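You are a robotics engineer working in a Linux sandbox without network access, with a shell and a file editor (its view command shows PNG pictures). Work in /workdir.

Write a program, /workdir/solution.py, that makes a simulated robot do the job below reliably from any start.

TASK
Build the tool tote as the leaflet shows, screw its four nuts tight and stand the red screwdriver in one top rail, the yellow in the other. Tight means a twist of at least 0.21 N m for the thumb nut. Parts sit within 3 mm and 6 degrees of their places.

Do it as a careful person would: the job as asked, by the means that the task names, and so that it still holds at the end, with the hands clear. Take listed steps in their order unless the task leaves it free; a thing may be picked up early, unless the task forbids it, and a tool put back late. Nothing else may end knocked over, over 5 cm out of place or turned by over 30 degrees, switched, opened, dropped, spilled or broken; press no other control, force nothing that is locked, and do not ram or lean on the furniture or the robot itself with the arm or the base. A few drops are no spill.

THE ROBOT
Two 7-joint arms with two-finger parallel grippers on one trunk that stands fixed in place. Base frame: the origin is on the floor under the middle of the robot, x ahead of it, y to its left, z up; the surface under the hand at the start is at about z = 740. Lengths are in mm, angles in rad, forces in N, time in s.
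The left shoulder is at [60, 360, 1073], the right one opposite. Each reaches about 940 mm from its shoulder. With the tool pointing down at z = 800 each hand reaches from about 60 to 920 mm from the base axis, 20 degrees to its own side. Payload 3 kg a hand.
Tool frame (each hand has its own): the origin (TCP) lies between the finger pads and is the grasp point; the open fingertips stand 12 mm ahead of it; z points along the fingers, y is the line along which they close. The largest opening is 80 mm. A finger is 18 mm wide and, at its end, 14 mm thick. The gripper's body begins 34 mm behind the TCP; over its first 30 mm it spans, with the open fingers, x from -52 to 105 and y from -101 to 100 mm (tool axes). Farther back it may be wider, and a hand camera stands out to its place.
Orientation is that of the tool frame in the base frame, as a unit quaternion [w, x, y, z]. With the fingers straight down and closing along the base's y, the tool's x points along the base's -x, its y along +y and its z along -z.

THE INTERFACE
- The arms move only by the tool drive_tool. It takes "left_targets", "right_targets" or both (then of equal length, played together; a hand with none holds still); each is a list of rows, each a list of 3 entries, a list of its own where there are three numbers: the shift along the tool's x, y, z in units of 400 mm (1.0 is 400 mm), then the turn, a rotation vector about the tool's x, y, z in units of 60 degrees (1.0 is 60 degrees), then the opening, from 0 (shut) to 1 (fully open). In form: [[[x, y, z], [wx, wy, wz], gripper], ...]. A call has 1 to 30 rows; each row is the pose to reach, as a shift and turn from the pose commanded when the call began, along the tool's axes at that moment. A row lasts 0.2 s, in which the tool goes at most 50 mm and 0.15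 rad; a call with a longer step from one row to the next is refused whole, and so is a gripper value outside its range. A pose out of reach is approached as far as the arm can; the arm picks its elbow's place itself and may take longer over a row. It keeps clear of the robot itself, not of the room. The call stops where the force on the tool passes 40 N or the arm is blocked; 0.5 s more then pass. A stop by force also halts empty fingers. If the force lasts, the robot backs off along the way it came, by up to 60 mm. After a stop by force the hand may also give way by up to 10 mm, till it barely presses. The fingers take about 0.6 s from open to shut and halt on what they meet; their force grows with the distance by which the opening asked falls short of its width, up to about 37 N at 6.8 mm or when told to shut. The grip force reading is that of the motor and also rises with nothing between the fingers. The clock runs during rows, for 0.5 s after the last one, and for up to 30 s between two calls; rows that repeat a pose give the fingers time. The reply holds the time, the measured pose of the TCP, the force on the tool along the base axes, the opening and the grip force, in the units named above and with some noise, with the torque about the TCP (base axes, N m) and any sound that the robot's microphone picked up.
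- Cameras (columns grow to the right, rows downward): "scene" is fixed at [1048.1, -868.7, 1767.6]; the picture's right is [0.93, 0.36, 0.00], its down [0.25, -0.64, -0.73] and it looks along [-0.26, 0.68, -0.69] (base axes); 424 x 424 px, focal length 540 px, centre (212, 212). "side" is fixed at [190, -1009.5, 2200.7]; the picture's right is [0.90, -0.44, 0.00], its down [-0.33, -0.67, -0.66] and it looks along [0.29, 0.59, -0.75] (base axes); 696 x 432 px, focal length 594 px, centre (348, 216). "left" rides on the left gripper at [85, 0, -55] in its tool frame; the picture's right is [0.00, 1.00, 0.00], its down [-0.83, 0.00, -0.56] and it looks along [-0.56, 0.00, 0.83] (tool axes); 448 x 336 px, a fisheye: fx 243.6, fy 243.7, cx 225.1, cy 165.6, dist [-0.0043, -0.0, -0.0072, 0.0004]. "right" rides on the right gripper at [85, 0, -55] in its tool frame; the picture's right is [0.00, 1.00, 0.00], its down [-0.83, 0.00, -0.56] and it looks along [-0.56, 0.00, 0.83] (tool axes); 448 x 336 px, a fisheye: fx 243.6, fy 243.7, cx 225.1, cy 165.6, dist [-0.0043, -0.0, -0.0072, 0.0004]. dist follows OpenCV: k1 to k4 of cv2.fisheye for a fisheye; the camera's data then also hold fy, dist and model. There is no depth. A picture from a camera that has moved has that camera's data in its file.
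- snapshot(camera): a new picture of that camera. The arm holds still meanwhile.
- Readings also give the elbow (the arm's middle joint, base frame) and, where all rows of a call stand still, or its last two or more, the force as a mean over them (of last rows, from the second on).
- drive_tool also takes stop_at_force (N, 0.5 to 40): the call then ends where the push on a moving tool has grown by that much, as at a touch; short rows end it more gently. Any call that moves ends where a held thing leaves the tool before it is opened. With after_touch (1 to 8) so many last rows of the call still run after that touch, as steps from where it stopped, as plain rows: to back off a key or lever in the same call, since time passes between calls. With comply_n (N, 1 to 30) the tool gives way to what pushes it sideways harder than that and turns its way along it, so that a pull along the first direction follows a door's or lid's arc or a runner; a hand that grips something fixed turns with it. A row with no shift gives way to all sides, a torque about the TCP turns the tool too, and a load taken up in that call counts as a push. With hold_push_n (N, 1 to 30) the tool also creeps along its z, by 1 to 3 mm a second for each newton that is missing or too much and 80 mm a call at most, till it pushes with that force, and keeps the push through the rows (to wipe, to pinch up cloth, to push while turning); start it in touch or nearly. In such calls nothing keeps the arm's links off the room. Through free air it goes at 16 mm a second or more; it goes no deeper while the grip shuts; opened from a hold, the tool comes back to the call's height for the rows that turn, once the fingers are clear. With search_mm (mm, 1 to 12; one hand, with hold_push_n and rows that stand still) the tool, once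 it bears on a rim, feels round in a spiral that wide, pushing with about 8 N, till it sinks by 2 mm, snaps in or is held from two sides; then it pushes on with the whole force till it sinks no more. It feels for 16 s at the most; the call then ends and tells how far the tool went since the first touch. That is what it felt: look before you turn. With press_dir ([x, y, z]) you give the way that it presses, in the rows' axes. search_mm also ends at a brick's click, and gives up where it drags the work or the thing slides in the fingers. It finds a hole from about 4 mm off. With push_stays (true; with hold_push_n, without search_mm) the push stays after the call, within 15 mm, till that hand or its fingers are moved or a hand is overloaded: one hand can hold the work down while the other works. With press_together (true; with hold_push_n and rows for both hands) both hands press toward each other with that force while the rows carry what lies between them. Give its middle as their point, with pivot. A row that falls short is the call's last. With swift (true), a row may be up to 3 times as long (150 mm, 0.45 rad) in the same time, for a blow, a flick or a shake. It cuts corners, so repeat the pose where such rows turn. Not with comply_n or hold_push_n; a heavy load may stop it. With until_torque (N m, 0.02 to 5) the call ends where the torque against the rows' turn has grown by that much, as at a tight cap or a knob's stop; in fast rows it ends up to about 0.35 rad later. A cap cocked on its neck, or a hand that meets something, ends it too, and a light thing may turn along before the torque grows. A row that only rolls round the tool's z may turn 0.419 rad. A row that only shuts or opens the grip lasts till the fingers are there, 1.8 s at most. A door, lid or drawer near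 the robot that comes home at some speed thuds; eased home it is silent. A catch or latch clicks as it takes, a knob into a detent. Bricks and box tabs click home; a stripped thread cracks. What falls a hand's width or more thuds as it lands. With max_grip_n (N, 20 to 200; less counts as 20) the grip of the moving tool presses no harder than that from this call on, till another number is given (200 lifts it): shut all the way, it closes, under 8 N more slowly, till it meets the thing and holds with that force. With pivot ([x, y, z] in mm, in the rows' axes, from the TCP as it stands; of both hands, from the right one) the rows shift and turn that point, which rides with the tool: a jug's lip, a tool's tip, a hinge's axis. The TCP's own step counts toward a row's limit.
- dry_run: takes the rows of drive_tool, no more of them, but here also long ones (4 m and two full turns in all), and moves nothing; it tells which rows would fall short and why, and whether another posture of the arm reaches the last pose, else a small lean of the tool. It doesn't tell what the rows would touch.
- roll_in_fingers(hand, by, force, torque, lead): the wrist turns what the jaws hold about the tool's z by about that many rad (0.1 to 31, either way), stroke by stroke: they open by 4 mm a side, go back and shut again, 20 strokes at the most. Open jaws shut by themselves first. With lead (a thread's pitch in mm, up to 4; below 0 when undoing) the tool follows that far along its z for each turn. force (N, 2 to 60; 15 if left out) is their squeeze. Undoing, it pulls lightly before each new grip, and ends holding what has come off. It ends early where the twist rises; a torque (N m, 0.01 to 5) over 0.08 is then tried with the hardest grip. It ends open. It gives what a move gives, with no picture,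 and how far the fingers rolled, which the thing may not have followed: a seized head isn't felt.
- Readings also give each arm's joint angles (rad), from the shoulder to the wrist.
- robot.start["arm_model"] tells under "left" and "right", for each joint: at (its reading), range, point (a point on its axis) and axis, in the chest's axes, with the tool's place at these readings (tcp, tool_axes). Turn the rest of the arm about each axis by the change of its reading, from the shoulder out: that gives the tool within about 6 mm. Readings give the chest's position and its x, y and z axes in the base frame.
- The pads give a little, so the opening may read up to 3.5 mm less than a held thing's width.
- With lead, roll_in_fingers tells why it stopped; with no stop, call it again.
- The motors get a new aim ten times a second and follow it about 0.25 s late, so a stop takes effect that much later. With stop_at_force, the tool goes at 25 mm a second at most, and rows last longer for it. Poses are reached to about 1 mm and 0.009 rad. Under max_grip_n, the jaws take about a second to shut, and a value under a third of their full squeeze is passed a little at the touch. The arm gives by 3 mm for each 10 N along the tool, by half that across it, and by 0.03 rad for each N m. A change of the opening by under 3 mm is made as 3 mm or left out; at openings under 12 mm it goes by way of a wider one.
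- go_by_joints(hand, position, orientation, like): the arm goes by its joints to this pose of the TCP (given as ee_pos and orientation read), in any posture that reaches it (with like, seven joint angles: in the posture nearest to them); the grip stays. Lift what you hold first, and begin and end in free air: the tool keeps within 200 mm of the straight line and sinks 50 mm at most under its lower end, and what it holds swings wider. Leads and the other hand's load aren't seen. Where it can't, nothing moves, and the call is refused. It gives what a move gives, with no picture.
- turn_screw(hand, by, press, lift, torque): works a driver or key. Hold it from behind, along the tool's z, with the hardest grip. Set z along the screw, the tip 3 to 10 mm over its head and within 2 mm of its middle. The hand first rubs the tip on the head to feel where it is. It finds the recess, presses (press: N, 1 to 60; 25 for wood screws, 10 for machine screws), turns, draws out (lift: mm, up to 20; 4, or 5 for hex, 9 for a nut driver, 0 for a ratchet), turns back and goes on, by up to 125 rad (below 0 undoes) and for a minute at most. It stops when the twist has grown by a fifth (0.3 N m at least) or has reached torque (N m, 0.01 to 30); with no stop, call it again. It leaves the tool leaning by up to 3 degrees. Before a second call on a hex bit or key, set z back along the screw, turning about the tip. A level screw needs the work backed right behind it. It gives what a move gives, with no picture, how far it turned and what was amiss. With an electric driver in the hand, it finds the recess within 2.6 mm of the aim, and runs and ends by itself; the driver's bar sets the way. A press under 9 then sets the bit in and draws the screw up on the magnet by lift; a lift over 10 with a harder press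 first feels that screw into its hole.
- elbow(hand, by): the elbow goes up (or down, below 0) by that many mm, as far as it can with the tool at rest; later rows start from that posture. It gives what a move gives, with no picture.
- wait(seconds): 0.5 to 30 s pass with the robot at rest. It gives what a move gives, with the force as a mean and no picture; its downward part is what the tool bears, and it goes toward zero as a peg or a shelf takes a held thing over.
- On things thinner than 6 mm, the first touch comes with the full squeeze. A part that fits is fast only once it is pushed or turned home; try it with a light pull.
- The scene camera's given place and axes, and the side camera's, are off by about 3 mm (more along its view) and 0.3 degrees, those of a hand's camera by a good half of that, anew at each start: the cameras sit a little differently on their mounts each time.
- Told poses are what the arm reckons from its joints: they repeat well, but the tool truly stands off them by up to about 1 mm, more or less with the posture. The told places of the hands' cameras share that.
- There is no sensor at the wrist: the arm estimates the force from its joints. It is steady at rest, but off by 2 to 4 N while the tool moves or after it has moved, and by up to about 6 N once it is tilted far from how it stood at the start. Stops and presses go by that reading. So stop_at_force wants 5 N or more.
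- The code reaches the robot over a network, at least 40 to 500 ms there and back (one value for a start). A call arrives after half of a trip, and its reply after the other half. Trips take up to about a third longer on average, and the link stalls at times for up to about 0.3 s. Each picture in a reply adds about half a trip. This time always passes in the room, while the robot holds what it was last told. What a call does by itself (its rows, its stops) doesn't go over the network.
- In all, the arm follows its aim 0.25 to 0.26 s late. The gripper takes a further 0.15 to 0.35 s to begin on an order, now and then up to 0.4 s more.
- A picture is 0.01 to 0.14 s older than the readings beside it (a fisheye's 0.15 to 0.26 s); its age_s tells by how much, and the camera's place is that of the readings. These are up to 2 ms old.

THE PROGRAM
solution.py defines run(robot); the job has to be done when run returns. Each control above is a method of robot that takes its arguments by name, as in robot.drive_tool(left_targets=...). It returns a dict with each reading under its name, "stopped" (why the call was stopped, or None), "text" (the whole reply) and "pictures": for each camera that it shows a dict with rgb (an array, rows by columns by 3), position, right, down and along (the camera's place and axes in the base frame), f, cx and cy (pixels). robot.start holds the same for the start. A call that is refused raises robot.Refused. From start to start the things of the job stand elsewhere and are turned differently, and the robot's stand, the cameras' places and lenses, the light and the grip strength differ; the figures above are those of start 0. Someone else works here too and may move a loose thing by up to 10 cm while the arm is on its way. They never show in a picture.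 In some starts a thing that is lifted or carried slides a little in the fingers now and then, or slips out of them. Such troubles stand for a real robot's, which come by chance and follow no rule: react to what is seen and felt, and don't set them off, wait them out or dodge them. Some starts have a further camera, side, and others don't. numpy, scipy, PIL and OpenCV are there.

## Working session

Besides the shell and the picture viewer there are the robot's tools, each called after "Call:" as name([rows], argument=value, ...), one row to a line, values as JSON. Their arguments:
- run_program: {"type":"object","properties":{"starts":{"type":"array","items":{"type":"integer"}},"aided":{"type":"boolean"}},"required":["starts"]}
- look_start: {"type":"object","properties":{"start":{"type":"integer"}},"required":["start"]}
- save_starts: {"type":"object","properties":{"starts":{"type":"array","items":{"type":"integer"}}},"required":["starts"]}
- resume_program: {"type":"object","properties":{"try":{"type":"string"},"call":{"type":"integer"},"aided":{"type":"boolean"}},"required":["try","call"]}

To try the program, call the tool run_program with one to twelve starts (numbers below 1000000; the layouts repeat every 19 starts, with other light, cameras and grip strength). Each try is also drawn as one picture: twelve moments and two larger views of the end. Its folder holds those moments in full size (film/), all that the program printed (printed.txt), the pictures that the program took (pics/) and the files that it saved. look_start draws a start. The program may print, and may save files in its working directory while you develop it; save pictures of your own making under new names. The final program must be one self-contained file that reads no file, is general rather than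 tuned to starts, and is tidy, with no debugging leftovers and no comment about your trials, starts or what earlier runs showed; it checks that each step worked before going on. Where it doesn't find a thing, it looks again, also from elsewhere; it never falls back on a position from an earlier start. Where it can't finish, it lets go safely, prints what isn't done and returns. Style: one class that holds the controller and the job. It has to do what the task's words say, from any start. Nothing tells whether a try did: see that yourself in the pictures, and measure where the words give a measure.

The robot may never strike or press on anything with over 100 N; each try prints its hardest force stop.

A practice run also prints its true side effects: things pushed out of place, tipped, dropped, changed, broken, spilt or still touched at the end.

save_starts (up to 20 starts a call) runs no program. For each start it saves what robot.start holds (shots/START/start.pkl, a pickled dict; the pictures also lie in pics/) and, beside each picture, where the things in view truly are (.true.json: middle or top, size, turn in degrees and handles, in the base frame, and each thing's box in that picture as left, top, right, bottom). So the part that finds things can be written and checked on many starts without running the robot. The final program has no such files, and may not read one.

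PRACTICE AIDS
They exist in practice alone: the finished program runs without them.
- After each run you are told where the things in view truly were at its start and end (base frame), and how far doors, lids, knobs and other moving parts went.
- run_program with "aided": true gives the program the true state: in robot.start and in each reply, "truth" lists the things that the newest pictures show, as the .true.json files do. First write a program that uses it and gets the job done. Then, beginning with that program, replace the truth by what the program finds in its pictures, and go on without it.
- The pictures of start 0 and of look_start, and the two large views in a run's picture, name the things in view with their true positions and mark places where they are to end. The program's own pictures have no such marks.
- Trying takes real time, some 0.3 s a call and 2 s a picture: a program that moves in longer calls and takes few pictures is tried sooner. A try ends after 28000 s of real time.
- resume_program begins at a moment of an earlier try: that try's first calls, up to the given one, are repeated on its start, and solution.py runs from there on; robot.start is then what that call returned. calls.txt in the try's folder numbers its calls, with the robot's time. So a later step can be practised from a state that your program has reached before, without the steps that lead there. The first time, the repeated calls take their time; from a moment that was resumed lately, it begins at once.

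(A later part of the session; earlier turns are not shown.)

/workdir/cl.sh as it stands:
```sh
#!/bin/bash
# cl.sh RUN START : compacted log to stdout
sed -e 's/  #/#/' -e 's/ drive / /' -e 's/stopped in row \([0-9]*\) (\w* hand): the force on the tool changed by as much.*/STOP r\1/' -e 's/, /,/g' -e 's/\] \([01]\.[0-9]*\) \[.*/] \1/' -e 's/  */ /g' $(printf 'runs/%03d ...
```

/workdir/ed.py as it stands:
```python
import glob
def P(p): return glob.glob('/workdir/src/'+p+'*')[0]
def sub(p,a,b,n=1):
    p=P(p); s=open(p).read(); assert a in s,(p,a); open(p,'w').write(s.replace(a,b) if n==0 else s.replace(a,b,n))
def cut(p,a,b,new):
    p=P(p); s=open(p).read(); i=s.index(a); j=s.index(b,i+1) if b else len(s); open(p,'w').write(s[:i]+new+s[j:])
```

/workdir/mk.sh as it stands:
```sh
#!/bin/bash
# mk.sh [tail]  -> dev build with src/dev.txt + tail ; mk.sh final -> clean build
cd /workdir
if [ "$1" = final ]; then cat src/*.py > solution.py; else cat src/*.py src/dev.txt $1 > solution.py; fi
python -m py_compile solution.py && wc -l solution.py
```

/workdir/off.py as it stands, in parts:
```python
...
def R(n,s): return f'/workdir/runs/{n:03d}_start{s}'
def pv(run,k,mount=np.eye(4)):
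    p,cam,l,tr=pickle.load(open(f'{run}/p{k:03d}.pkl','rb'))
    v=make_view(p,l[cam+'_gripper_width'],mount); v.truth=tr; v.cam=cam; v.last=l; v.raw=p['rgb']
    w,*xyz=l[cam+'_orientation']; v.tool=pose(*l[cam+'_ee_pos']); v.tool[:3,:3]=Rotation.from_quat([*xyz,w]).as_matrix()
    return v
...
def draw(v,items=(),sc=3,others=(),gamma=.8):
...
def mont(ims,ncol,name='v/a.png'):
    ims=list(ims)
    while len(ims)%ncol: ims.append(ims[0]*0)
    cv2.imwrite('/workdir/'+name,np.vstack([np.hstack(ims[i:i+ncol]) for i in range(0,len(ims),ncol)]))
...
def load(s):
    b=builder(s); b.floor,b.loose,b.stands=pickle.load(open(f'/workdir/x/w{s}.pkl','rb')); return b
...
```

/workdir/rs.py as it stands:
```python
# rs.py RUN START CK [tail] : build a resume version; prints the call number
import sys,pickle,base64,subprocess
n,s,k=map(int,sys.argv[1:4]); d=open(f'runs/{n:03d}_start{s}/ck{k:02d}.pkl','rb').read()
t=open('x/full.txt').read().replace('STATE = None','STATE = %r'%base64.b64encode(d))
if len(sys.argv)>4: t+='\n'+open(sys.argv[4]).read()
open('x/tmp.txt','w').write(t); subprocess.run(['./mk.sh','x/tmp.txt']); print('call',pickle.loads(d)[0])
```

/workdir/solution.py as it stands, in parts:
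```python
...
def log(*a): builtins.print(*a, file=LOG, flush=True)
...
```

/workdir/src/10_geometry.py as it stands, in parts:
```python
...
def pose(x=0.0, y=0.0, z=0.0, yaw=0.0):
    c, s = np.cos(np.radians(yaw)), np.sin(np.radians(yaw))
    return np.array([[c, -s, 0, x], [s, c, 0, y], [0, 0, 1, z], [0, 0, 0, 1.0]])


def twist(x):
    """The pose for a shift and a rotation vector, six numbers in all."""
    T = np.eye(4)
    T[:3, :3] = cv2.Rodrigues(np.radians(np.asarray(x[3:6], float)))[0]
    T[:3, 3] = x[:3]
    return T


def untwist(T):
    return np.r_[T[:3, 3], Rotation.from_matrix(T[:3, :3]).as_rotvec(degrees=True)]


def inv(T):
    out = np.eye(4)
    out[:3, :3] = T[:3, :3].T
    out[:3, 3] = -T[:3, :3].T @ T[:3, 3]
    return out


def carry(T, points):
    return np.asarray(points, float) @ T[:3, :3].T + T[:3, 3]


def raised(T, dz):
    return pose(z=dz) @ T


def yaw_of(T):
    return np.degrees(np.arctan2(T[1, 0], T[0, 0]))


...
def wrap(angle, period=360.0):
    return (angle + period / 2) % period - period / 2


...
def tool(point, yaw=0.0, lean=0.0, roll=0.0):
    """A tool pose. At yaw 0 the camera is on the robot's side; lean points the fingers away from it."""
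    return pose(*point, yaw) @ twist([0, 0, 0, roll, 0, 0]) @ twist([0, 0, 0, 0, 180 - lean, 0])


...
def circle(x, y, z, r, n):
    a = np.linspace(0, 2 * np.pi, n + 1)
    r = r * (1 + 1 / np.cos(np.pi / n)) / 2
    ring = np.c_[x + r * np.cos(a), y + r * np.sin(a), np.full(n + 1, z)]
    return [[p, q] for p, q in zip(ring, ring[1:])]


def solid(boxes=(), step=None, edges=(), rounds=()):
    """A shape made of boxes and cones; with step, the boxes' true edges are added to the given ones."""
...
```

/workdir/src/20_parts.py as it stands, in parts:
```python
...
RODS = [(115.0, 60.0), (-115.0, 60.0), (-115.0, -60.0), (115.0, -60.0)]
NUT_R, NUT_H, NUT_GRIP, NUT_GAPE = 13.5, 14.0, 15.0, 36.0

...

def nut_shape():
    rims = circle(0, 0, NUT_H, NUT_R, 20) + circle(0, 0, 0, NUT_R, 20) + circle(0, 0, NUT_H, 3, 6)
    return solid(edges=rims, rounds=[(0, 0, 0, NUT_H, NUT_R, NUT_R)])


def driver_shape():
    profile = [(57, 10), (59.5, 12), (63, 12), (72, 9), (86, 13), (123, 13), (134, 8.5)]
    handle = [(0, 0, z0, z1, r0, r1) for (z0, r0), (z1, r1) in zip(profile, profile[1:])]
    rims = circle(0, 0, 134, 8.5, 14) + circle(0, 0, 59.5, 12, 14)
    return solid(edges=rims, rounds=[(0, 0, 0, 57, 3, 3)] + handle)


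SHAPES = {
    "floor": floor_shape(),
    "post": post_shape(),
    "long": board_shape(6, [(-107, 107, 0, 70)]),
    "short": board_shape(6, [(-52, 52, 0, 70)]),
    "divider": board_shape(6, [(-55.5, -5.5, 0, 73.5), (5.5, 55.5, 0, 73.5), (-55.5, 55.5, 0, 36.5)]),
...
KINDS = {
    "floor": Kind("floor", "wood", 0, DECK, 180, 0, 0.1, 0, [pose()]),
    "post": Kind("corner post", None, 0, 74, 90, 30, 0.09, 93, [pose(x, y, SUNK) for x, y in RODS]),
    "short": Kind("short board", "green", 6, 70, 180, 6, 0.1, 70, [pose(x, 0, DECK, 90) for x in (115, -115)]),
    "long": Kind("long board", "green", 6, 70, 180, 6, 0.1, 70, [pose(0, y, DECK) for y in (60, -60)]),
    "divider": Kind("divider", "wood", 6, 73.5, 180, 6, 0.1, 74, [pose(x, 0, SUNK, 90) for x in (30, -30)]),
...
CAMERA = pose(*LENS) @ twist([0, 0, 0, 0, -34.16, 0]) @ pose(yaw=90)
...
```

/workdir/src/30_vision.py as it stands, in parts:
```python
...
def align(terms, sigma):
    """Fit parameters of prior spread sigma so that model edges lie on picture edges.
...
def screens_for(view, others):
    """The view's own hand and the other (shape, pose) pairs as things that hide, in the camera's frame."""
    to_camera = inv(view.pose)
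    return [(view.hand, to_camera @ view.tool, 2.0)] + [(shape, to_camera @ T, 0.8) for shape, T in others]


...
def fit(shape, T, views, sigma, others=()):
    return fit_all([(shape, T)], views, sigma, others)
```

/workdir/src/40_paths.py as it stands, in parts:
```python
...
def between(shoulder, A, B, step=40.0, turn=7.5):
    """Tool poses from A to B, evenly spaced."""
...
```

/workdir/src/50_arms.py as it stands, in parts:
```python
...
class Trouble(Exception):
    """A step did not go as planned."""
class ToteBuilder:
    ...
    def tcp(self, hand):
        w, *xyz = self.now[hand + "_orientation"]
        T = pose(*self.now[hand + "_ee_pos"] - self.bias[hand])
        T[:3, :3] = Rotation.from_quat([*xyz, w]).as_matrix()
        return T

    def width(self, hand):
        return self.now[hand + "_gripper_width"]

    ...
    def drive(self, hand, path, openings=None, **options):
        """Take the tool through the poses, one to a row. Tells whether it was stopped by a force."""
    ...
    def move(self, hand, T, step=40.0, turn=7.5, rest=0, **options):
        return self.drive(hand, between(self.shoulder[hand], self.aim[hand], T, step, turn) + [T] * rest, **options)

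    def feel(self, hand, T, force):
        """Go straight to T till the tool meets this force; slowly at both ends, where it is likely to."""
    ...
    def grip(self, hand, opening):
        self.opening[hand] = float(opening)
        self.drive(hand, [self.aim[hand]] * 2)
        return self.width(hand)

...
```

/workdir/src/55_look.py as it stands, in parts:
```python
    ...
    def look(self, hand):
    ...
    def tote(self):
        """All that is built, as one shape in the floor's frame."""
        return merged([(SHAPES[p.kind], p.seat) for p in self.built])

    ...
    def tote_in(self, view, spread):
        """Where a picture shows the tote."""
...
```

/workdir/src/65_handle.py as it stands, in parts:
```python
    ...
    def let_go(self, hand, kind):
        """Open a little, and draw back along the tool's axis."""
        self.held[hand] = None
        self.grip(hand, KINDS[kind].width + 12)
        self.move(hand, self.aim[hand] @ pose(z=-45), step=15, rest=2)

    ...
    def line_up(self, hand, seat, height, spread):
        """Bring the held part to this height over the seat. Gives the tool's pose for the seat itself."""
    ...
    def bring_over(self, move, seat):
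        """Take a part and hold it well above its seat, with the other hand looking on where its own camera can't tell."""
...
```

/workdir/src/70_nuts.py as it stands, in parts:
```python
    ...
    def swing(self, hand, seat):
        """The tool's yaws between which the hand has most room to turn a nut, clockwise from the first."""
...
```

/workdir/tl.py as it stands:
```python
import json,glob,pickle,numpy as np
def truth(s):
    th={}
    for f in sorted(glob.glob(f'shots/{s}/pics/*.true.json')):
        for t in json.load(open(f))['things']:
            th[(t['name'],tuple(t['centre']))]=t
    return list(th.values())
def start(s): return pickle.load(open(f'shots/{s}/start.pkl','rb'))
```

```bash
cd /workdir; cat > t.py <<'E'
from off import *
from scipy.spatial import ConvexHull
n,d=pickle.load(open(R(16,3)+'/ck00.pkl','rb'))
M=d['mount']['right']
vs={k:pv(R(16,3),k,M) for k in range(11)}
for k,v in vs.items(): print(k,v.tool[:3,3]-(v.told@inv(CAMERA))[:3,3]); v.tool=v.told@inv(CAMERA)
G=vs[1].tool.copy(); G[:3,3]=np.array([569.6,-277.7,755.1])-d['bias']['right']
for k in (2,3): vs[k].pose=G@inv(vs[k].tool)@vs[k].pose; vs[k].tool=G
def nut(Rr,z0,H,hole=3.1,ch=.3):
    rims = circle(0, 0, H, Rr-ch, 24) + circle(0, 0, z0, Rr-ch, 24) + circle(0, 0, H, hole, 10)
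    return solid(edges=rims, rounds=[(0, 0, z0, H, Rr, Rr)])
out=[]
for Rr,z0,H in itertools.product((13.5,13.75,14),(5,6,7,8),(16,17,18,19)):
    s=nut(Rr,z0,H)
    T,q,sp=fit(s,pose(570.2,-281,740),[vs[0],vs[1]],(2,2,.01,0,0,0))
    a=[fit(s,T,[vs[k]],(.5,.5,.01,0,0,0)) for k in (0,1,2,3)]
    out.append((np.mean([x[1] for x in a]),Rr,z0,H,untwist(T)[:2],[(untwist(x[0])[:2]-T[:2,3],round(x[1],2)) for x in a]))
for o in sorted(out,key=lambda o:-o[0])[:8]: print(*o)
o=max(out,key=lambda o:o[0]); s=nut(*o[1:4]); T=pose(*o[4],740)
ims=[]
for k,(cx,cy) in zip((0,1,2,3),((224,135),(224,182),(226,245),(226,252))):
    ims.append(draw(vs[k],[(s,T)],6,gamma=.5)[6*(cy-45):6*(cy+45),6*(cx-45):6*(cx+45)])
mont(ims,4)
E
python t.py | tail -9
```

```text
10 [-0.03  0.43  0.21]
0.7593715786933899 14 7 18 [ 570.24 -282.09] [(array([-0.09,  0.18]), 0.83), (array([ 0.03, -0.05]), 0.86), (array([-0.72,  0.54]), 0.72), (array([-0.69,  0.53]), 0.63)]
0.747678741812706 14 5 18 [ 570.24 -282.09] [(array([-0.1,  0.2]), 0.83), (array([ 0.03, -0.04]), 0.86), (array([-0.74,  0.49]), 0.66), (array([-0.68,  0.58]), 0.64)]
0.7354951798915863 14 6 18 [ 570.24 -282.09] [(array([-0.09,  0.2 ]), 0.83), (array([ 0.03, -0.05]), 0.84), (array([-0.73,  0.48]), 0.67), (array([-0.68,  0.53]), 0.6)]
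0.7156894356012344 14 8 19 [ 570.27 -282.91] [(array([-0.1 ,  0.23]), 0.73), (array([ 0.04, -0.1 ]), 0.81), (array([-0.85, -0.11]), 0.67), (array([-0.83, -0.07]), 0.65)]
0.7155551761388779 13.75 8 19 [ 570.22 -282.67] [(array([-0.12,  0.43]), 0.85), (array([ 0.02, -0.15]), 0.77), (array([-0.74, -0.28]), 0.63), (array([-0.7 , -0.26]), 0.61)]
0.7149498909711838 13.75 7 19 [ 570.22 -282.67] [(array([-0.12,  0.43]), 0.85), (array([ 0.02, -0.15]), 0.8), (array([-0.75, -0.32]), 0.63), (array([-0.69, -0.26]), 0.58)]
0.7116655856370926 13.75 6 19 [ 570.23 -282.66] [(array([-0.13,  0.43]), 0.8), (array([ 0.01, -0.15]), 0.8), (array([-0.76, -0.32]), 0.63), (array([-0.68, -0.22]), 0.62)]
0.7080995589494705 14 7 19 [ 570.28 -282.91] [(array([-0.11,  0.25]), 0.73), (array([ 0.04, -0.11]), 0.79), (array([-0.85, -0.11]), 0.68), (array([-0.83, -0.1 ]), 0.63)]
```

View /workdir/v/a.png

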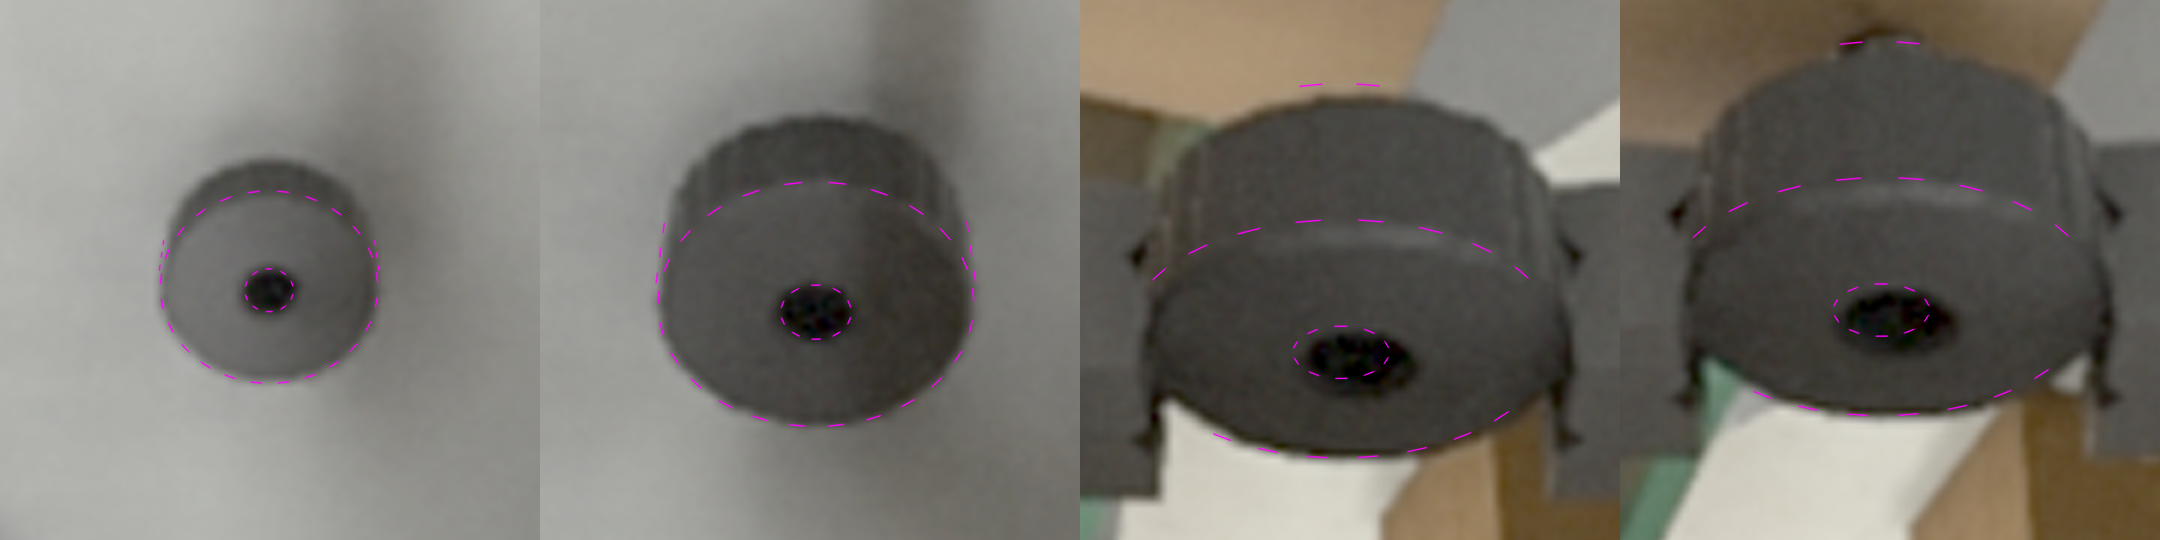

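```bash
cd /workdir; grep -l roll_ runs/*/calls.txt | head; for f in $(grep -l roll_ runs/*/calls.txt | head -3); do grep -B1 -A1 roll_ $f | cut -c1-250 | head -20; d=$(dirname $f); grep -i -A2 roll $d/log.txt $d/printed.txt 2>/dev/null| cut -c1-420 | head -20; done; ls x/
```

```text
runs/013_start3/calls.txt
25 37.0 s snapshot
26 42.6 s roll_in_fingers
27 50.4 s roll_in_fingers
28 73.3 s roll_in_fingers
29 101.5 s roll_in_fingers
30 132.1 s roll_in_fingers
31 132.1 s snapshot
runs/013_start3/log.txt:  #26 t=42.6 roll_ r [0.6] p=[568.2, -281.6, 755.0] F=[0.9, -0.7, 0.5] T=[0.13, 0.27, 0.03] w=41.6 g=0.1  fingers rolled: 0.593 strokes: 1
runs/013_start3/log.txt-0.227 0.686 0.0]
runs/013_start3/log.txt-right_wrist_force: [0.9, -0.7, 0.5]
--
runs/013_start3/log.txt:fingers rolled: 0.593
runs/013_start3/log.txt-strokes: 1
runs/013_start3/log.txt:  #27 t=50.4 roll_ r [1.5] p=[568.9, -281.1, 755.3] F=[1.1, -0.4, -0.5] T=[0.08, 0.2, 0.05] w=41.6 g=0.1  fingers rolled: 1.501 strokes: 2
runs/013_start3/log.txt-0.686 1.876 002]
runs/013_start3/log.txt-right_wrist_force: [1.1, -0.4, -0.5]
--
runs/013_start3/log.txt:fingers rolled: 1.501
runs/013_start3/log.txt-strokes: 2
runs/013_start3/log.txt:  #28 t=73.3 roll_ r [2.0] p=[568.9, -280.6, 755.2] F=[1.1, -1.1, -0.4] T=[0.09, 0.08, 0.0] w=41.6 g=0.1  fingers rolled: 2.007 strokes: 2
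runs/013_start3/log.txt-1.876 1.773 05]
runs/013_start3/log.txt-right_wrist_force: [1.1, -1.1, -0.4]
--
runs/013_start3/log.txt:fingers rolled: 2.007
runs/013_start3/log.txt-strokes: 2
runs/013_start3/log.txt:  #29 t=101.5 roll_ r [4.0, 1.0, 0.3] p=[568.0, -279.7, 755.9] F=[1.7, -1.5, -0.6] T=[0.14, 0.26, 0.02] w=41.6 g=0.0  fingers rolled: 3.997 strokes: 3
runs/013_start3/log.txt-1.773 -0.065 ]
e1.txt
e2.txt
e3.txt
full.txt
o1
o2
roll.txt
tmp.txt
w0.pkl
w1.pkl
w10.pkl
w11.pkl
w12.pkl
w13.pkl
w14.pkl
w15.pkl
w16.pkl
w17.pkl
w18.pkl
w2.pkl
w3.pkl
w4.pkl
w5.pkl
w6.pkl
w7.pkl
w8.pkl
w9.pkl
```

```bash
cd /workdir; cat x/roll.txt; grep -v '^right_\|^left_\|^chest' runs/013_start3/log.txt | tail -45 | cut -c1-260
```

```text
def run(robot):
    try:
        robot = Spy(robot); b = ToteBuilder(robot)
        views = b.sweep('right'); b.floor = b.find(views, 'floor')[0]
        b.loose = [SimpleNamespace(kind='nut', pose=T) for T in b.find(views, 'nut', 4)]
        nut = min(b.loose, key=lambda p: p.pose[0, 3])
        b.take_hold('right', nut, UPRIGHT_ON_NUT[0][1]); b.look('right')
        for kw in (dict(by=0.6), dict(by=1.5), dict(by=2.0), dict(by=4.0, lead=1.0, torque=0.3), dict(by=7.0, lead=1.0, torque=0.3)):
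            q = robot.last['right_joint angles']
            r = robot.roll_in_fingers(hand='right', **kw)
            log(q[6], r['right_joint angles'][6], r['text'][-400:])
        b.look('right')
    except Exception: log(traceback.format_exc()[-700:])
  #4 t=8.4 drive r [9] p=[649.6, -349.8, 974.5] F=[0.8, -1.7, 0.6] T=[0.33, 0.13, 0.0] w=79.9 g=0.0 
  #5 pic 1 right
  #6 t=10.9 drive r [9] p=[649.9, -179.7, 975.0] F=[0.3, -1.3, 1.5] T=[0.18, 0.01, 0.15] w=79.9 g=0.0 
  #7 pic 2 right
  #8 t=13.5 drive r [9] p=[650.1, -9.7, 975.4] F=[1.2, -1.3, 0.1] T=[0.28, 0.17, 0.06] w=79.9 g=0.1 
  #9 pic 3 right
  #10 t=16.1 drive r [9] p=[814.9, -16.8, 955.6] F=[0.6, -0.2, 1.7] T=[-0.05, 0.27, 0.06] w=79.9 g=0.0 
  #11 pic 4 right
  #12 t=18.6 drive r [9] p=[829.6, -180.0, 955.5] F=[1.6, 0.9, -0.4] T=[-0.01, 0.24, 0.05] w=79.9 g=0.1 
  #13 pic 5 right
  #14 t=21.2 drive r [9] p=[829.3, -349.7, 955.4] F=[0.6, -0.8, -0.1] T=[0.12, 0.3, 0.06] w=79.9 g=0.0 
  #15 pic 6 right
  #16 t=23.7 drive r [9] p=[829.7, -520.0, 955.0] F=[1.1, -1.1, -0.4] T=[0.12, 0.23, 0.12] w=79.9 g=0.1 
  #17 pic 7 right
  #18 t=30.6 drive r [16] p=[566.8, -281.1, 865.2] F=[1.6, -1.8, 0.1] T=[0.22, 0.38, 0.1] w=48.9 g=0.0 
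  #19 pic 8 right
sight nut [ 1.3  -1.21  0.1   0.    0.    0.  ] 0.69 [0.31 0.12 0.46 0.1  0.1  0.  ]
  #20 t=32.3 drive r [5] p=[568.2, -282.0, 800.4] F=[1.9, -1.8, 1.1] T=[0.22, 0.26, 0.11] w=48.9 g=0.1 
  #21 pic 9 right
sight nut [ 0.92  0.55 -0.04 -0.   -0.    0.  ] 0.41 [0.4  0.12 0.41 0.1  0.1  0.  ]
  #22 t=33.5 drive r [1] p=[568.2, -282.0, 783.1] F=[1.8, -1.1, 0.6] T=[0.11, 0.22, 0.1] w=48.9 g=0.1 
  #23 t=35.5 drive r [7, 10] p=[568.7, -281.2, 755.1] F=[1.0, -1.0, 0.0] T=[0.04, 0.2, 0.06] w=48.9 g=0.0 
  #24 t=36.9 drive r [2] p=[568.7, -281.3, 755.2] F=[1.0, -1.0, 0.0] T=[0.05, 0.19, 0.06] w=26.5 g=44.1 
  #25 pic 10 right
  #26 t=42.6 roll_ r [0.6] p=[568.2, -281.6, 755.0] F=[0.9, -0.7, 0.5] T=[0.13, 0.27, 0.03] w=41.6 g=0.1  fingers rolled: 0.593 strokes: 1
0.227 0.686 0.0]
fingers rolled: 0.593
strokes: 1
  #27 t=50.4 roll_ r [1.5] p=[568.9, -281.1, 755.3] F=[1.1, -0.4, -0.5] T=[0.08, 0.2, 0.05] w=41.6 g=0.1  fingers rolled: 1.501 strokes: 2
0.686 1.876 002]
fingers rolled: 1.501
strokes: 2
  #28 t=73.3 roll_ r [2.0] p=[568.9, -280.6, 755.2] F=[1.1, -1.1, -0.4] T=[0.09, 0.08, 0.0] w=41.6 g=0.1  fingers rolled: 2.007 strokes: 2
1.876 1.773 05]
fingers rolled: 2.007
strokes: 2
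  #29 t=101.5 roll_ r [4.0, 1.0, 0.3] p=[568.0, -279.7, 755.9] F=[1.7, -1.5, -0.6] T=[0.14, 0.26, 0.02] w=41.6 g=0.0  fingers rolled: 3.997 strokes: 3
1.773 -0.065 ]
fingers rolled: 3.997
strokes: 3
  #30 t=132.1 roll_ r [7.0, 1.0, 0.3] p=[567.1, -280.1, 757.1] F=[0.9, -1.8, 0.8] T=[0.21, 0.16, 0.11] w=41.6 g=0.1  fingers rolled: 6.999 strokes: 4
-0.065 0.485 0.002]
fingers rolled: 6.999
strokes: 4
  #31 pic 11 right
```

```bash
cd /workdir
python - <<'E'
from ed import *
sub('20','NUT_R, NUT_H, NUT_GRIP, NUT_GAPE = 13.5, 14.0, 15.0, 36.0','NUT_R, NUT_HUB, NUT_H, NUT_GRIP, NUT_GAPE = 13.8, 7.5, 18.0, 15.0, 36.0')
cut('20','def nut_shape','def driver_shape','''def nut_shape():
    rims = circle(0, 0, NUT_H, NUT_R, 20) + circle(0, 0, NUT_HUB, NUT_R, 20) + circle(0, 0, NUT_H, 3.05, 10)
    return solid(edges=rims, rounds=[(0, 0, 0, NUT_HUB, 7, 7), (0, 0, NUT_HUB, NUT_H, NUT_R, NUT_R)])


''')
E
cat > t.py <<'E'
from off import *
import off
off.log=print
n,d=pickle.load(open(R(16,3)+'/ck00.pkl','rb'))
M=d['mount']['right']
vs={k:pv(R(16,3),k,M) for k in range(11)}
for k,v in vs.items(): v.tool=v.told@inv(CAMERA)
for k in (0,1): T,q,sp=fit(SHAPES['nut'],pose(570,-280,740),[vs[k]],(3,3,.3,.1,.1,0)); print(untwist(T),q,sp)
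g=inv(tool((0,0,15)))
for k in (2,3):
  for x0 in (0,4):
    v=vs[k]; print(align([(v,SHAPES['nut'],lambda x:inv(v.pose)@v.tool@twist(x)@pose(x0)@g,screens_for(v,[]))],(3,.4,3,.4,3,.4)))
    print(align([(v,SHAPES['nut'],lambda x:inv(v.pose)@v.tool@twist(x)@pose(x0)@g,screens_for(v,[]))],(3,.4,.5,.4,.4,.4)))
E
python t.py
```

```text
[ 570.15 -281.98  739.98   -0.      0.      0.  ] 0.7663532495498657 [0.1  0.19 0.29 0.1  0.1  0.  ]
[ 570.2  -282.04  739.89    0.      0.      0.  ] 0.8365806341171265 [0.07 0.2  0.24 0.1  0.1  0.  ]
(array([ 3.81,  0.18,  0.13, -0.01, -0.31, -0.  ]), 0.7771526575088501, array([0.51, 0.12, 0.38, 0.37, 0.59, 0.4 ]))
(array([ 3.95,  0.19,  0.02, -0.01, -0.08, -0.  ]), 0.7765501141548157, array([0.36, 0.12, 0.27, 0.37, 0.32, 0.4 ]))
(array([-0.05,  0.19,  0.02, -0.01, -0.21,  0.01]), 0.7770828604698181, array([0.5 , 0.12, 0.35, 0.37, 0.58, 0.4 ]))
(array([ 0.02,  0.19, -0.03, -0.01, -0.06,  0.01]), 0.7772197723388672, array([0.36, 0.13, 0.26, 0.37, 0.33, 0.4 ]))
(array([ 4.03,  0.19, -0.01,  0.02, -0.27,  0.  ]), 0.690434992313385, array([0.58, 0.13, 0.42, 0.37, 0.57, 0.4 ]))
(array([ 4.12,  0.19, -0.07,  0.02, -0.09, -0.  ]), 0.6898565292358398, array([0.4 , 0.13, 0.29, 0.37, 0.32, 0.4 ]))
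(array([ 0.24,  0.19, -0.17,  0.01, -0.12,  0.01]), 0.69019615650177, array([0.56, 0.13, 0.39, 0.37, 0.56, 0.4 ]))
(array([ 0.2 ,  0.19, -0.13,  0.02, -0.06,  0.01]), 0.6905168294906616, array([0.4 , 0.14, 0.28, 0.37, 0.32, 0.4 ]))
```

```bash
cd /workdir; cat > x/e4.txt <<'E'
def nut_seen(b, hand, seat, h):
    v = b.look(hand); old = b.floor; b.floor = b.tote_in(v, 2)
    T, q, sp = fit(SHAPES['nut'], raised(b.floor @ seat, h), [v], (0.15, 0.15, 2, 0.3, 0.3, 0), [(b.tote(), b.floor)])
    h = (inv(b.floor @ seat) @ T)[2, 3]
    log('NUT h', round(h, 2), round(q, 2), sp[2].round(2), 'tote', untwist(b.floor)[[0, 1, 5]])
    return h
def roll(b, hand, spot, a, z, step=23): return [tool(spot, y) for y in np.linspace(a, z, int(abs(a - z) / step) + 2)[1:]]
def screw_on(self, move):
    b = self
    hand, nut = move.hand, move.part
    seat = inv(self.floor) @ move.place
    first, last = self.swing(hand, seat); log('swing', first, last)
    seat = inv(self.floor) @ tool(carry(move.place, move.grasp[:3, 3]), first) @ inv(move.grasp)
    self.bring_over(move, seat)
    goal = self.line_up(hand, seat, KINDS["nut"].entry + 4, 3)
    self.feel(hand, goal, 5)
    log("height nut", self.tcp(hand)[2, 3] - goal[2, 3])
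    start = self.aim[hand]
    self.drive(hand, [start] * 5, hold_push_n=5)
    log("height nut pushed", self.tcp(hand)[2, 3] - goal[2, 3])
    start = self.aim[hand]
    self.drive(hand, between(self.shoulder[hand], start, start @ pose(yaw=first - last)), hold_push_n=5)
    h = self.tcp(hand)[2, 3] - goal[2, 3]; log("height nut turned", h)
    self.held[hand] = None
    self.grip(hand, NUT_GAPE)
    h = nut_seen(b, hand, seat, h); turned = first - last
    for stroke in range(60):
        spot = carry(self.floor @ seat, (0, 0, NUT_GRIP + max(h, 0)))
        at = tool(spot, yaw_of(self.aim[hand] @ inv(tool((0, 0, 0)))))
        back = [at] + roll(b, hand, spot, first + wrap(yaw_of(at @ inv(tool((0, 0, 0)))) - first + 90) - 90, first)
        self.drive(hand, back + back[-1:] * 2, openings=[NUT_GAPE] * (len(back) + 1) + [0])
        if self.width(hand) < 24: raise Trouble('no nut')
        tight = self.drive(hand, roll(b, hand, spot, first, last, 23 if h > 1.2 else 6), until_torque=0.3)
        turned += abs(wrap(first - yaw_of(self.tcp(hand) @ inv(tool((0, 0, 0))))))
        log("stroke", stroke, round(turned / 360, 2), tight)
        if tight and h < 1.2: break
        self.grip(hand, NUT_GAPE)
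        h = nut_seen(b, hand, seat, h - (first - last) / 360)
    nut_seen(b, hand, seat, h)
    for i in range(6):
        self.drive(hand, [self.aim[hand] @ pose(yaw=3)] * 4); nut_seen(b, hand, seat, 0)
    self.let_go(hand, "nut")
    nut_seen(b, hand, seat, 0)
    self.built.append(SimpleNamespace(kind="nut", seat=seat))
    raise Trouble('done')
ToteBuilder.screw_on = screw_on
E
python rs.py 15 3 18 x/e4.txt; python - <<'E'
import sys; sys.path.insert(0,'/workdir')
from off import *
print(yaw_of(tool((0,0,0),135)@inv(tool((0,0,0)))), yaw_of(tool((0,0,0),135)@pose(yaw=3)@inv(tool((0,0,0)))))
E
```

```text
1677 solution.py
call 459
135.0 132.0
```

Call:
resume_program(try="015_start3", call=459, aided=true)

```text
start 3: the program ran to its end; ended at 772 s after 26 calls; force stops 0; side effects: tote nut is still touched; picture: runs/017_start3/film.png
truly, at the start (base frame, mm): tote floor middle [720.0, 44.0, 793.0], turned 175.0 degrees; slotted corner post middle [552.0, -130.0, 777.0], turned -17.0 degrees; slotted corner post middle [801.0, -295.0, 777.0], turned -92.0 degrees; slotted corner post middle [884.0, -86.0, 777.0], turned 32.0 degrees; slotted corner post middle [758.0, -88.0, 777.0], turned 106.0 degrees; long side board middle [722.0, 360.0, 781.0], turned -92.0 degrees; short end board middle [594.0, 294.0, 781.0], turned -92.0 degrees; notched divider middle [657.0, 290.0, 783.0], turned -92.0 degrees; long side board middle [785.0, 358.0, 781.0], turned -92.0 degrees; short end board middle [598.0, 434.0, 781.0], turned -92.0 degrees; notched divider middle [661.0, 434.0, 783.0], turned -92.0 degrees; handle board middle [848.0, 356.0, 820.0], turned -92.0 degrees; top rail middle [722.0, -150.0, 745.0], turned 91.0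 degrees; short screwdriver middle [882.0, -384.0, 812.0], turned -92.0 degrees; top rail middle [746.0, -220.0, 745.0], turned -89.0 degrees; short screwdriver middle [886.0, -296.0, 812.0], turned -92.0 degrees
truly, at the end (base frame, mm): tote floor middle [652.0, 0.0, 793.0], turned 118.0 degrees; slotted corner post middle [545.0, 74.0, 791.0], turned -63.0 degrees; slotted corner post middle [652.0, -130.0, 791.0], turned -62.0 degrees; slotted corner post middle [758.0, -74.0, 791.0], turned 118.0 degrees; slotted corner post middle [652.0, 130.0, 791.0], turned 28.0 degrees; long side board middle [598.0, -28.0, 793.0], turned -62.0 degrees; short end board middle [705.0, -101.0, 793.0], turned -152.0 degrees; notched divider middle [637.0, 27.0, 791.0], turned -152.0 degrees; long side board middle [704.0, 28.0, 793.0], turned -62.0 degrees; short end board middle [600.0, 102.0, 793.0], turned -152.0 degrees; notched divider middle [665.0, -27.0, 791.0], turned -152.0 degrees; handle board middle [652.0, 0.0, 828.0], turned -62.0 degrees; top rail middle [603.0, 91.0, 833.0], turned 118.0 degrees; short screwdriver middle [882.0, -384.0, 812.0], turned -92.0 degrees; top rail middle [700.0, -91.0, 833.0], turned -62.0 degrees; short screwdriver middle [886.0, -296.0, 812.0], turned -92.0 degrees
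```

```bash
cd /workdir; ./cl.sh 17 3 | cut -c1-260
```

```text
== ck0 call 460 t=723.6 built 13 cpu 1
swing 135.2386207365593 15.238620736559326
#461 t=736.0 r [17] p=[569.2,-284.3,865.0] F=[1.4,-1.3,-0.6] T=[0.15,0.09,0.18] w=49.1 g=0.2 
#462 pic 0 right
sight nut [ 1.04 2.04 -0.02 0. 0. 0. ] 0.77
#463 t=737.9 r [5] p=[570.3,-282.2,799.7] F=[1.2,-0.4,-0.8] T=[-0.03,0.31,0.27] w=49.1 g=0.1 
#464 pic 1 right
sight nut [-0.24 0.05 -0.07 -0. 0. -0. ] 0.87
#465 t=738.8 r [1] p=[570.5,-281.9,782.3] F=[0.3,-0.5,-0.5] T=[0.08,0.15,0.18] w=49.1 g=0.1 
#466 t=741.8 r [12,8] p=[570.6,-281.7,754.7] F=[0.6,-0.9,-0.2] T=[0.2,0.23,0.17] w=49.1 g=0.0 
#467 t=743.2 r [2] p=[570.5,-281.7,754.8] F=[0.6,-0.8,-0.1] T=[0.19,0.2,0.18] w=26.5 g=44.4 
#468 t=744.6 r [3] p=[569.9,-281.2,776.3] F=[0.6,-0.7,0.3] T=[0.06,0.08,0.06] w=26.5 g=43.6 
#469 t=747.8 r [13] p=[653.6,-129.4,892.8] F=[1.2,-0.3,0.2] T=[0.03,0.19,0.13] w=26.5 g=44.2 
#470 pic 2 right
tote right [-0.38 1.44 0.26 0.28 0.12 0.29] 0.76
held nut [ 0.16 0.17 -0.12 -0.03 -0.72 -0. ] 0.74
miss 0.44 24.8
#471 t=749.6 r [3] p=[653.8,-129.4,867.5] F=[1.3,-0.5,0.2] T=[0.03,0.19,0.24] w=26.5 g=43.6 
#472 t=750.6 r [2] p=[652.7,-129.5,867.8] F=[1.6,-0.4,0.0] T=[0.04,0.28,0.26] w=26.5 g=44.0 
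#473 pic 3 right
tote right [ 0.13 -0.09 -0.3 0.11 0.03 -0. ] 0.75
held nut [-0. 0.07 -0.02 0.04 0.06 0. ] 0.76
miss 0.7 -0.6
#474 t=752.1 r [2] p=[653.1,-129.2,868.1] F=[1.1,-0.5,-0.2] T=[0.0,0.23,0.25] w=26.5 g=43.6 
#475 t=753.8 r [7,5] p=[652.3,-129.7,858.8] F=[1.7,0.2,0.2] T=[-0.05,0.34,0.26] w=26.5 g=43.6 STOP r5
height nut 3.4134644957937326
#476 t=755.4 r [5,5] p=[652.3,-129.7,858.8] F=[-0.2,-0.2,4.8] T=[-0.03,0.35,0.29] w=26.5 g=44.1 
height nut pushed 3.4134644957937326
#477 t=759.4 r [17,5] p=[653.1,-129.4,858.6] F=[1.2,-2.0,4.4] T=[0.18,0.39,0.09] w=26.5 g=43.7 
height nut turned 3.213464495793801
#478 t=760.6 r [2] p=[653.2,-129.4,857.3] F=[2.1,-2.3,1.6] T=[0.16,0.31,0.13] w=36.5 g=0.0 
#479 pic 4 right
tote right [-0.09 -0.51 0.59 -0.16 0.04 -0.28] 0.67
NUT h 2.93 0.68 0.11 tote [652.22 -0.12 117.95]
#480 t=764.2 r [9] p=[652.7,-129.2,856.7] F=[-0.7,-0.7,0.7] T=[-0.01,0.05,0.31] w=26.5 g=43.9 
#481 t=766.0 r [6,0.3] p=[653.3,-129.4,856.4] F=[1.8,-1.7,-5.7] T=[0.19,0.23,0.16] w=26.5 g=44.2 
stroke 0 0.67 False
#482 t=767.8 r [2] p=[653.0,-129.4,856.3] F=[1.6,-0.9,1.1] T=[0.12,0.31,0.15] w=36.5 g=0.0 
#483 pic 5 right
tote right [ 0.12 -0.1 -0.05 -0.06 0.03 -0.13] 0.67
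NUT h 2.6 0.73 0.12 tote [652.26 0.03 117.82]
#484 t=771.6 r [9] p=[652.1,-129.1,860.4] F=[0.5,-0.3,-0.8] T=[-0.05,0.24,0.2] w=26.5 g=43.8 
~~~~~~~~~~~~~~^^^^^^
 File "solution.py",line 1664,in screw_on
 tight = self.drive(hand,roll(b,hand,spot,first,last,23 if h > 1.2 else 6),until_torque=0.3)
 File "solution.py",line 779,in drive
 self.now = self.robot.drive_tool(**{hand + "_targets": rows},**options)
 ~~~~~~~~~~~~~~~~~~~~~^^^^^^^^^^^^^^^^^^^^^^^^^^^^^^^^^^^^^^^^
 File "solution.py",line 1597,in call
 r = getattr(s.r,name)(**kw); s.n += 1
 ~~~~~~~~~~~~^^
Refused: row 1 steps farther than a row can; nothing moved
```

```bash
cd /workdir; sed -n '17,36p' runs/017_start3/log.txt | cut -c1-400; python - <<'E'
from off import *
for k in (3,4,5):
    v=pv(R(17,3),k); print(k,v.last['right_joint angles'],v.last['right_ee_pos'],(v.told@inv(CAMERA))[:3,3], v.last['right_elbow'])
print(v.last['text'])
E
python off.py 17 3 2 2 4 5
```

```text
miss 0.44 24.8
  #471 t=749.6 drive r [3] p=[653.8, -129.4, 867.5] F=[1.3, -0.5, 0.2] T=[0.03, 0.19, 0.24] w=26.5 g=43.6 
  #472 t=750.6 drive r [2] p=[652.7, -129.5, 867.8] F=[1.6, -0.4, 0.0] T=[0.04, 0.28, 0.26] w=26.5 g=44.0 
  #473 pic 3 right
tote right [ 0.13 -0.09 -0.3   0.11  0.03 -0.  ] 0.75 [0.08 0.14 0.12 0.07 0.05 0.05]
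held nut [-0.    0.07 -0.02  0.04  0.06  0.  ] 0.76 [0.47 0.14 0.33 0.37 0.5  0.4 ]
miss 0.7 -0.6
  #474 t=752.1 drive r [2] p=[653.1, -129.2, 868.1] F=[1.1, -0.5, -0.2] T=[0.0, 0.23, 0.25] w=26.5 g=43.6 
  #475 t=753.8 drive r [7, 5] p=[652.3, -129.7, 858.8] F=[1.7, 0.2, 0.2] T=[-0.05, 0.34, 0.26] w=26.5 g=43.6 stopped in row 5 (right hand): the force on the tool changed by as much as was asked; the commanded pose now lies on the row's line, as far along as the tool got stopped in row 5 (right hand): the force on the tool changed by as much as was asked; the commanded pose now lies on the row's li
height nut 3.4134644957937326
  #476 t=755.4 drive r [5, 5] p=[652.3, -129.7, 858.8] F=[-0.2, -0.2, 4.8] T=[-0.03, 0.35, 0.29] w=26.5 g=44.1 
height nut pushed 3.4134644957937326
  #477 t=759.4 drive r [17, 5] p=[653.1, -129.4, 858.6] F=[1.2, -2.0, 4.4] T=[0.18, 0.39, 0.09] w=26.5 g=43.7 
height nut turned 3.213464495793801
  #478 t=760.6 drive r [2] p=[653.2, -129.4, 857.3] F=[2.1, -2.3, 1.6] T=[0.16, 0.31, 0.13] w=36.5 g=0.0 
  #479 pic 4 right
tote right [-0.09 -0.51  0.59 -0.16  0.04 -0.28] 0.67 [0.15 0.13 0.12 0.08 0.09 0.07]
NUT h 2.93 0.68 0.11 tote [652.22  -0.12 117.95]
  #480 t=764.2 drive r [9] p=[652.7, -129.2, 856.7] F=[-0.7, -0.7, 0.7] T=[-0.01, 0.05, 0.31] w=26.5 g=43.9 
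  #481 t=766.0 drive r [6, 0.3] p=[653.3, -129.4, 856.4] F=[1.8, -1.7, -5.7] T=[0.19, 0.23, 0.16] w=26.5 g=44.2 
3 [-1.864, -0.895, 2.096, 1.829, 0.923, 0.991, -2.534] [652.7, -129.5, 867.8] [ 652.57 -129.89  867.58] [207.0, -120.1, 1238.0]
4 [-1.773, -1.105, 1.927, 1.799, 1.155, 1.147, -0.529] [653.2, -129.4, 857.3] [ 653.1  -129.99  857.49] [195.1, -86.0, 1189.0]
5 [-1.782, -1.094, 1.937, 1.799, 1.15, 1.143, -0.525] [653.0, -129.4, 856.3] [ 653.06 -129.62  856.48] [197.1, -88.0, 1192.0]
time_s: 767.8
left_ee_pos: [432.2, 479.4, 1050.0]
left_orientation: [0.0, 0.002, 1.0, 0.002]
left_wrist_force: [-1.2, 0.7, -0.6]
left_mean force: [-1.2, 0.59, -0.64]
left_torque: [0.04, -0.32, 0.05]
left_gripper_width: 20.8
left_grip_force: 0.0
left_joint angles: [-0.726, -0.497, 0.398, 2.59, 0.215, 1.023, -0.487]
left_elbow: [19.1, 280.1, 1387.1]
right_ee_pos: [653.0, -129.4, 856.3]
right_orientation: [0.001, -0.133, 0.991, 0.001]
right_wrist_force: [1.6, -0.9, 1.1]
right_mean force: [1.35, -1.23, 0.65]
right_torque: [0.12, 0.31, 0.15]
right_gripper_width: 36.5
right_grip_force: 0.0
right_joint angles: [-1.782, -1.094, 1.937, 1.799, 1.15, 1.143, -0.525]
right_elbow: [197.1, -88.0, 1192.0]
right joints allow a turn about the tool's z of: [2.618, -3.491]
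chest position: [0.0, -0.1, 1073.0]
chest axes: [[1.0, 0.0, 0.0], [0.0, 1.0, 0.0], [0.0, 0.0, 1.0]]
```

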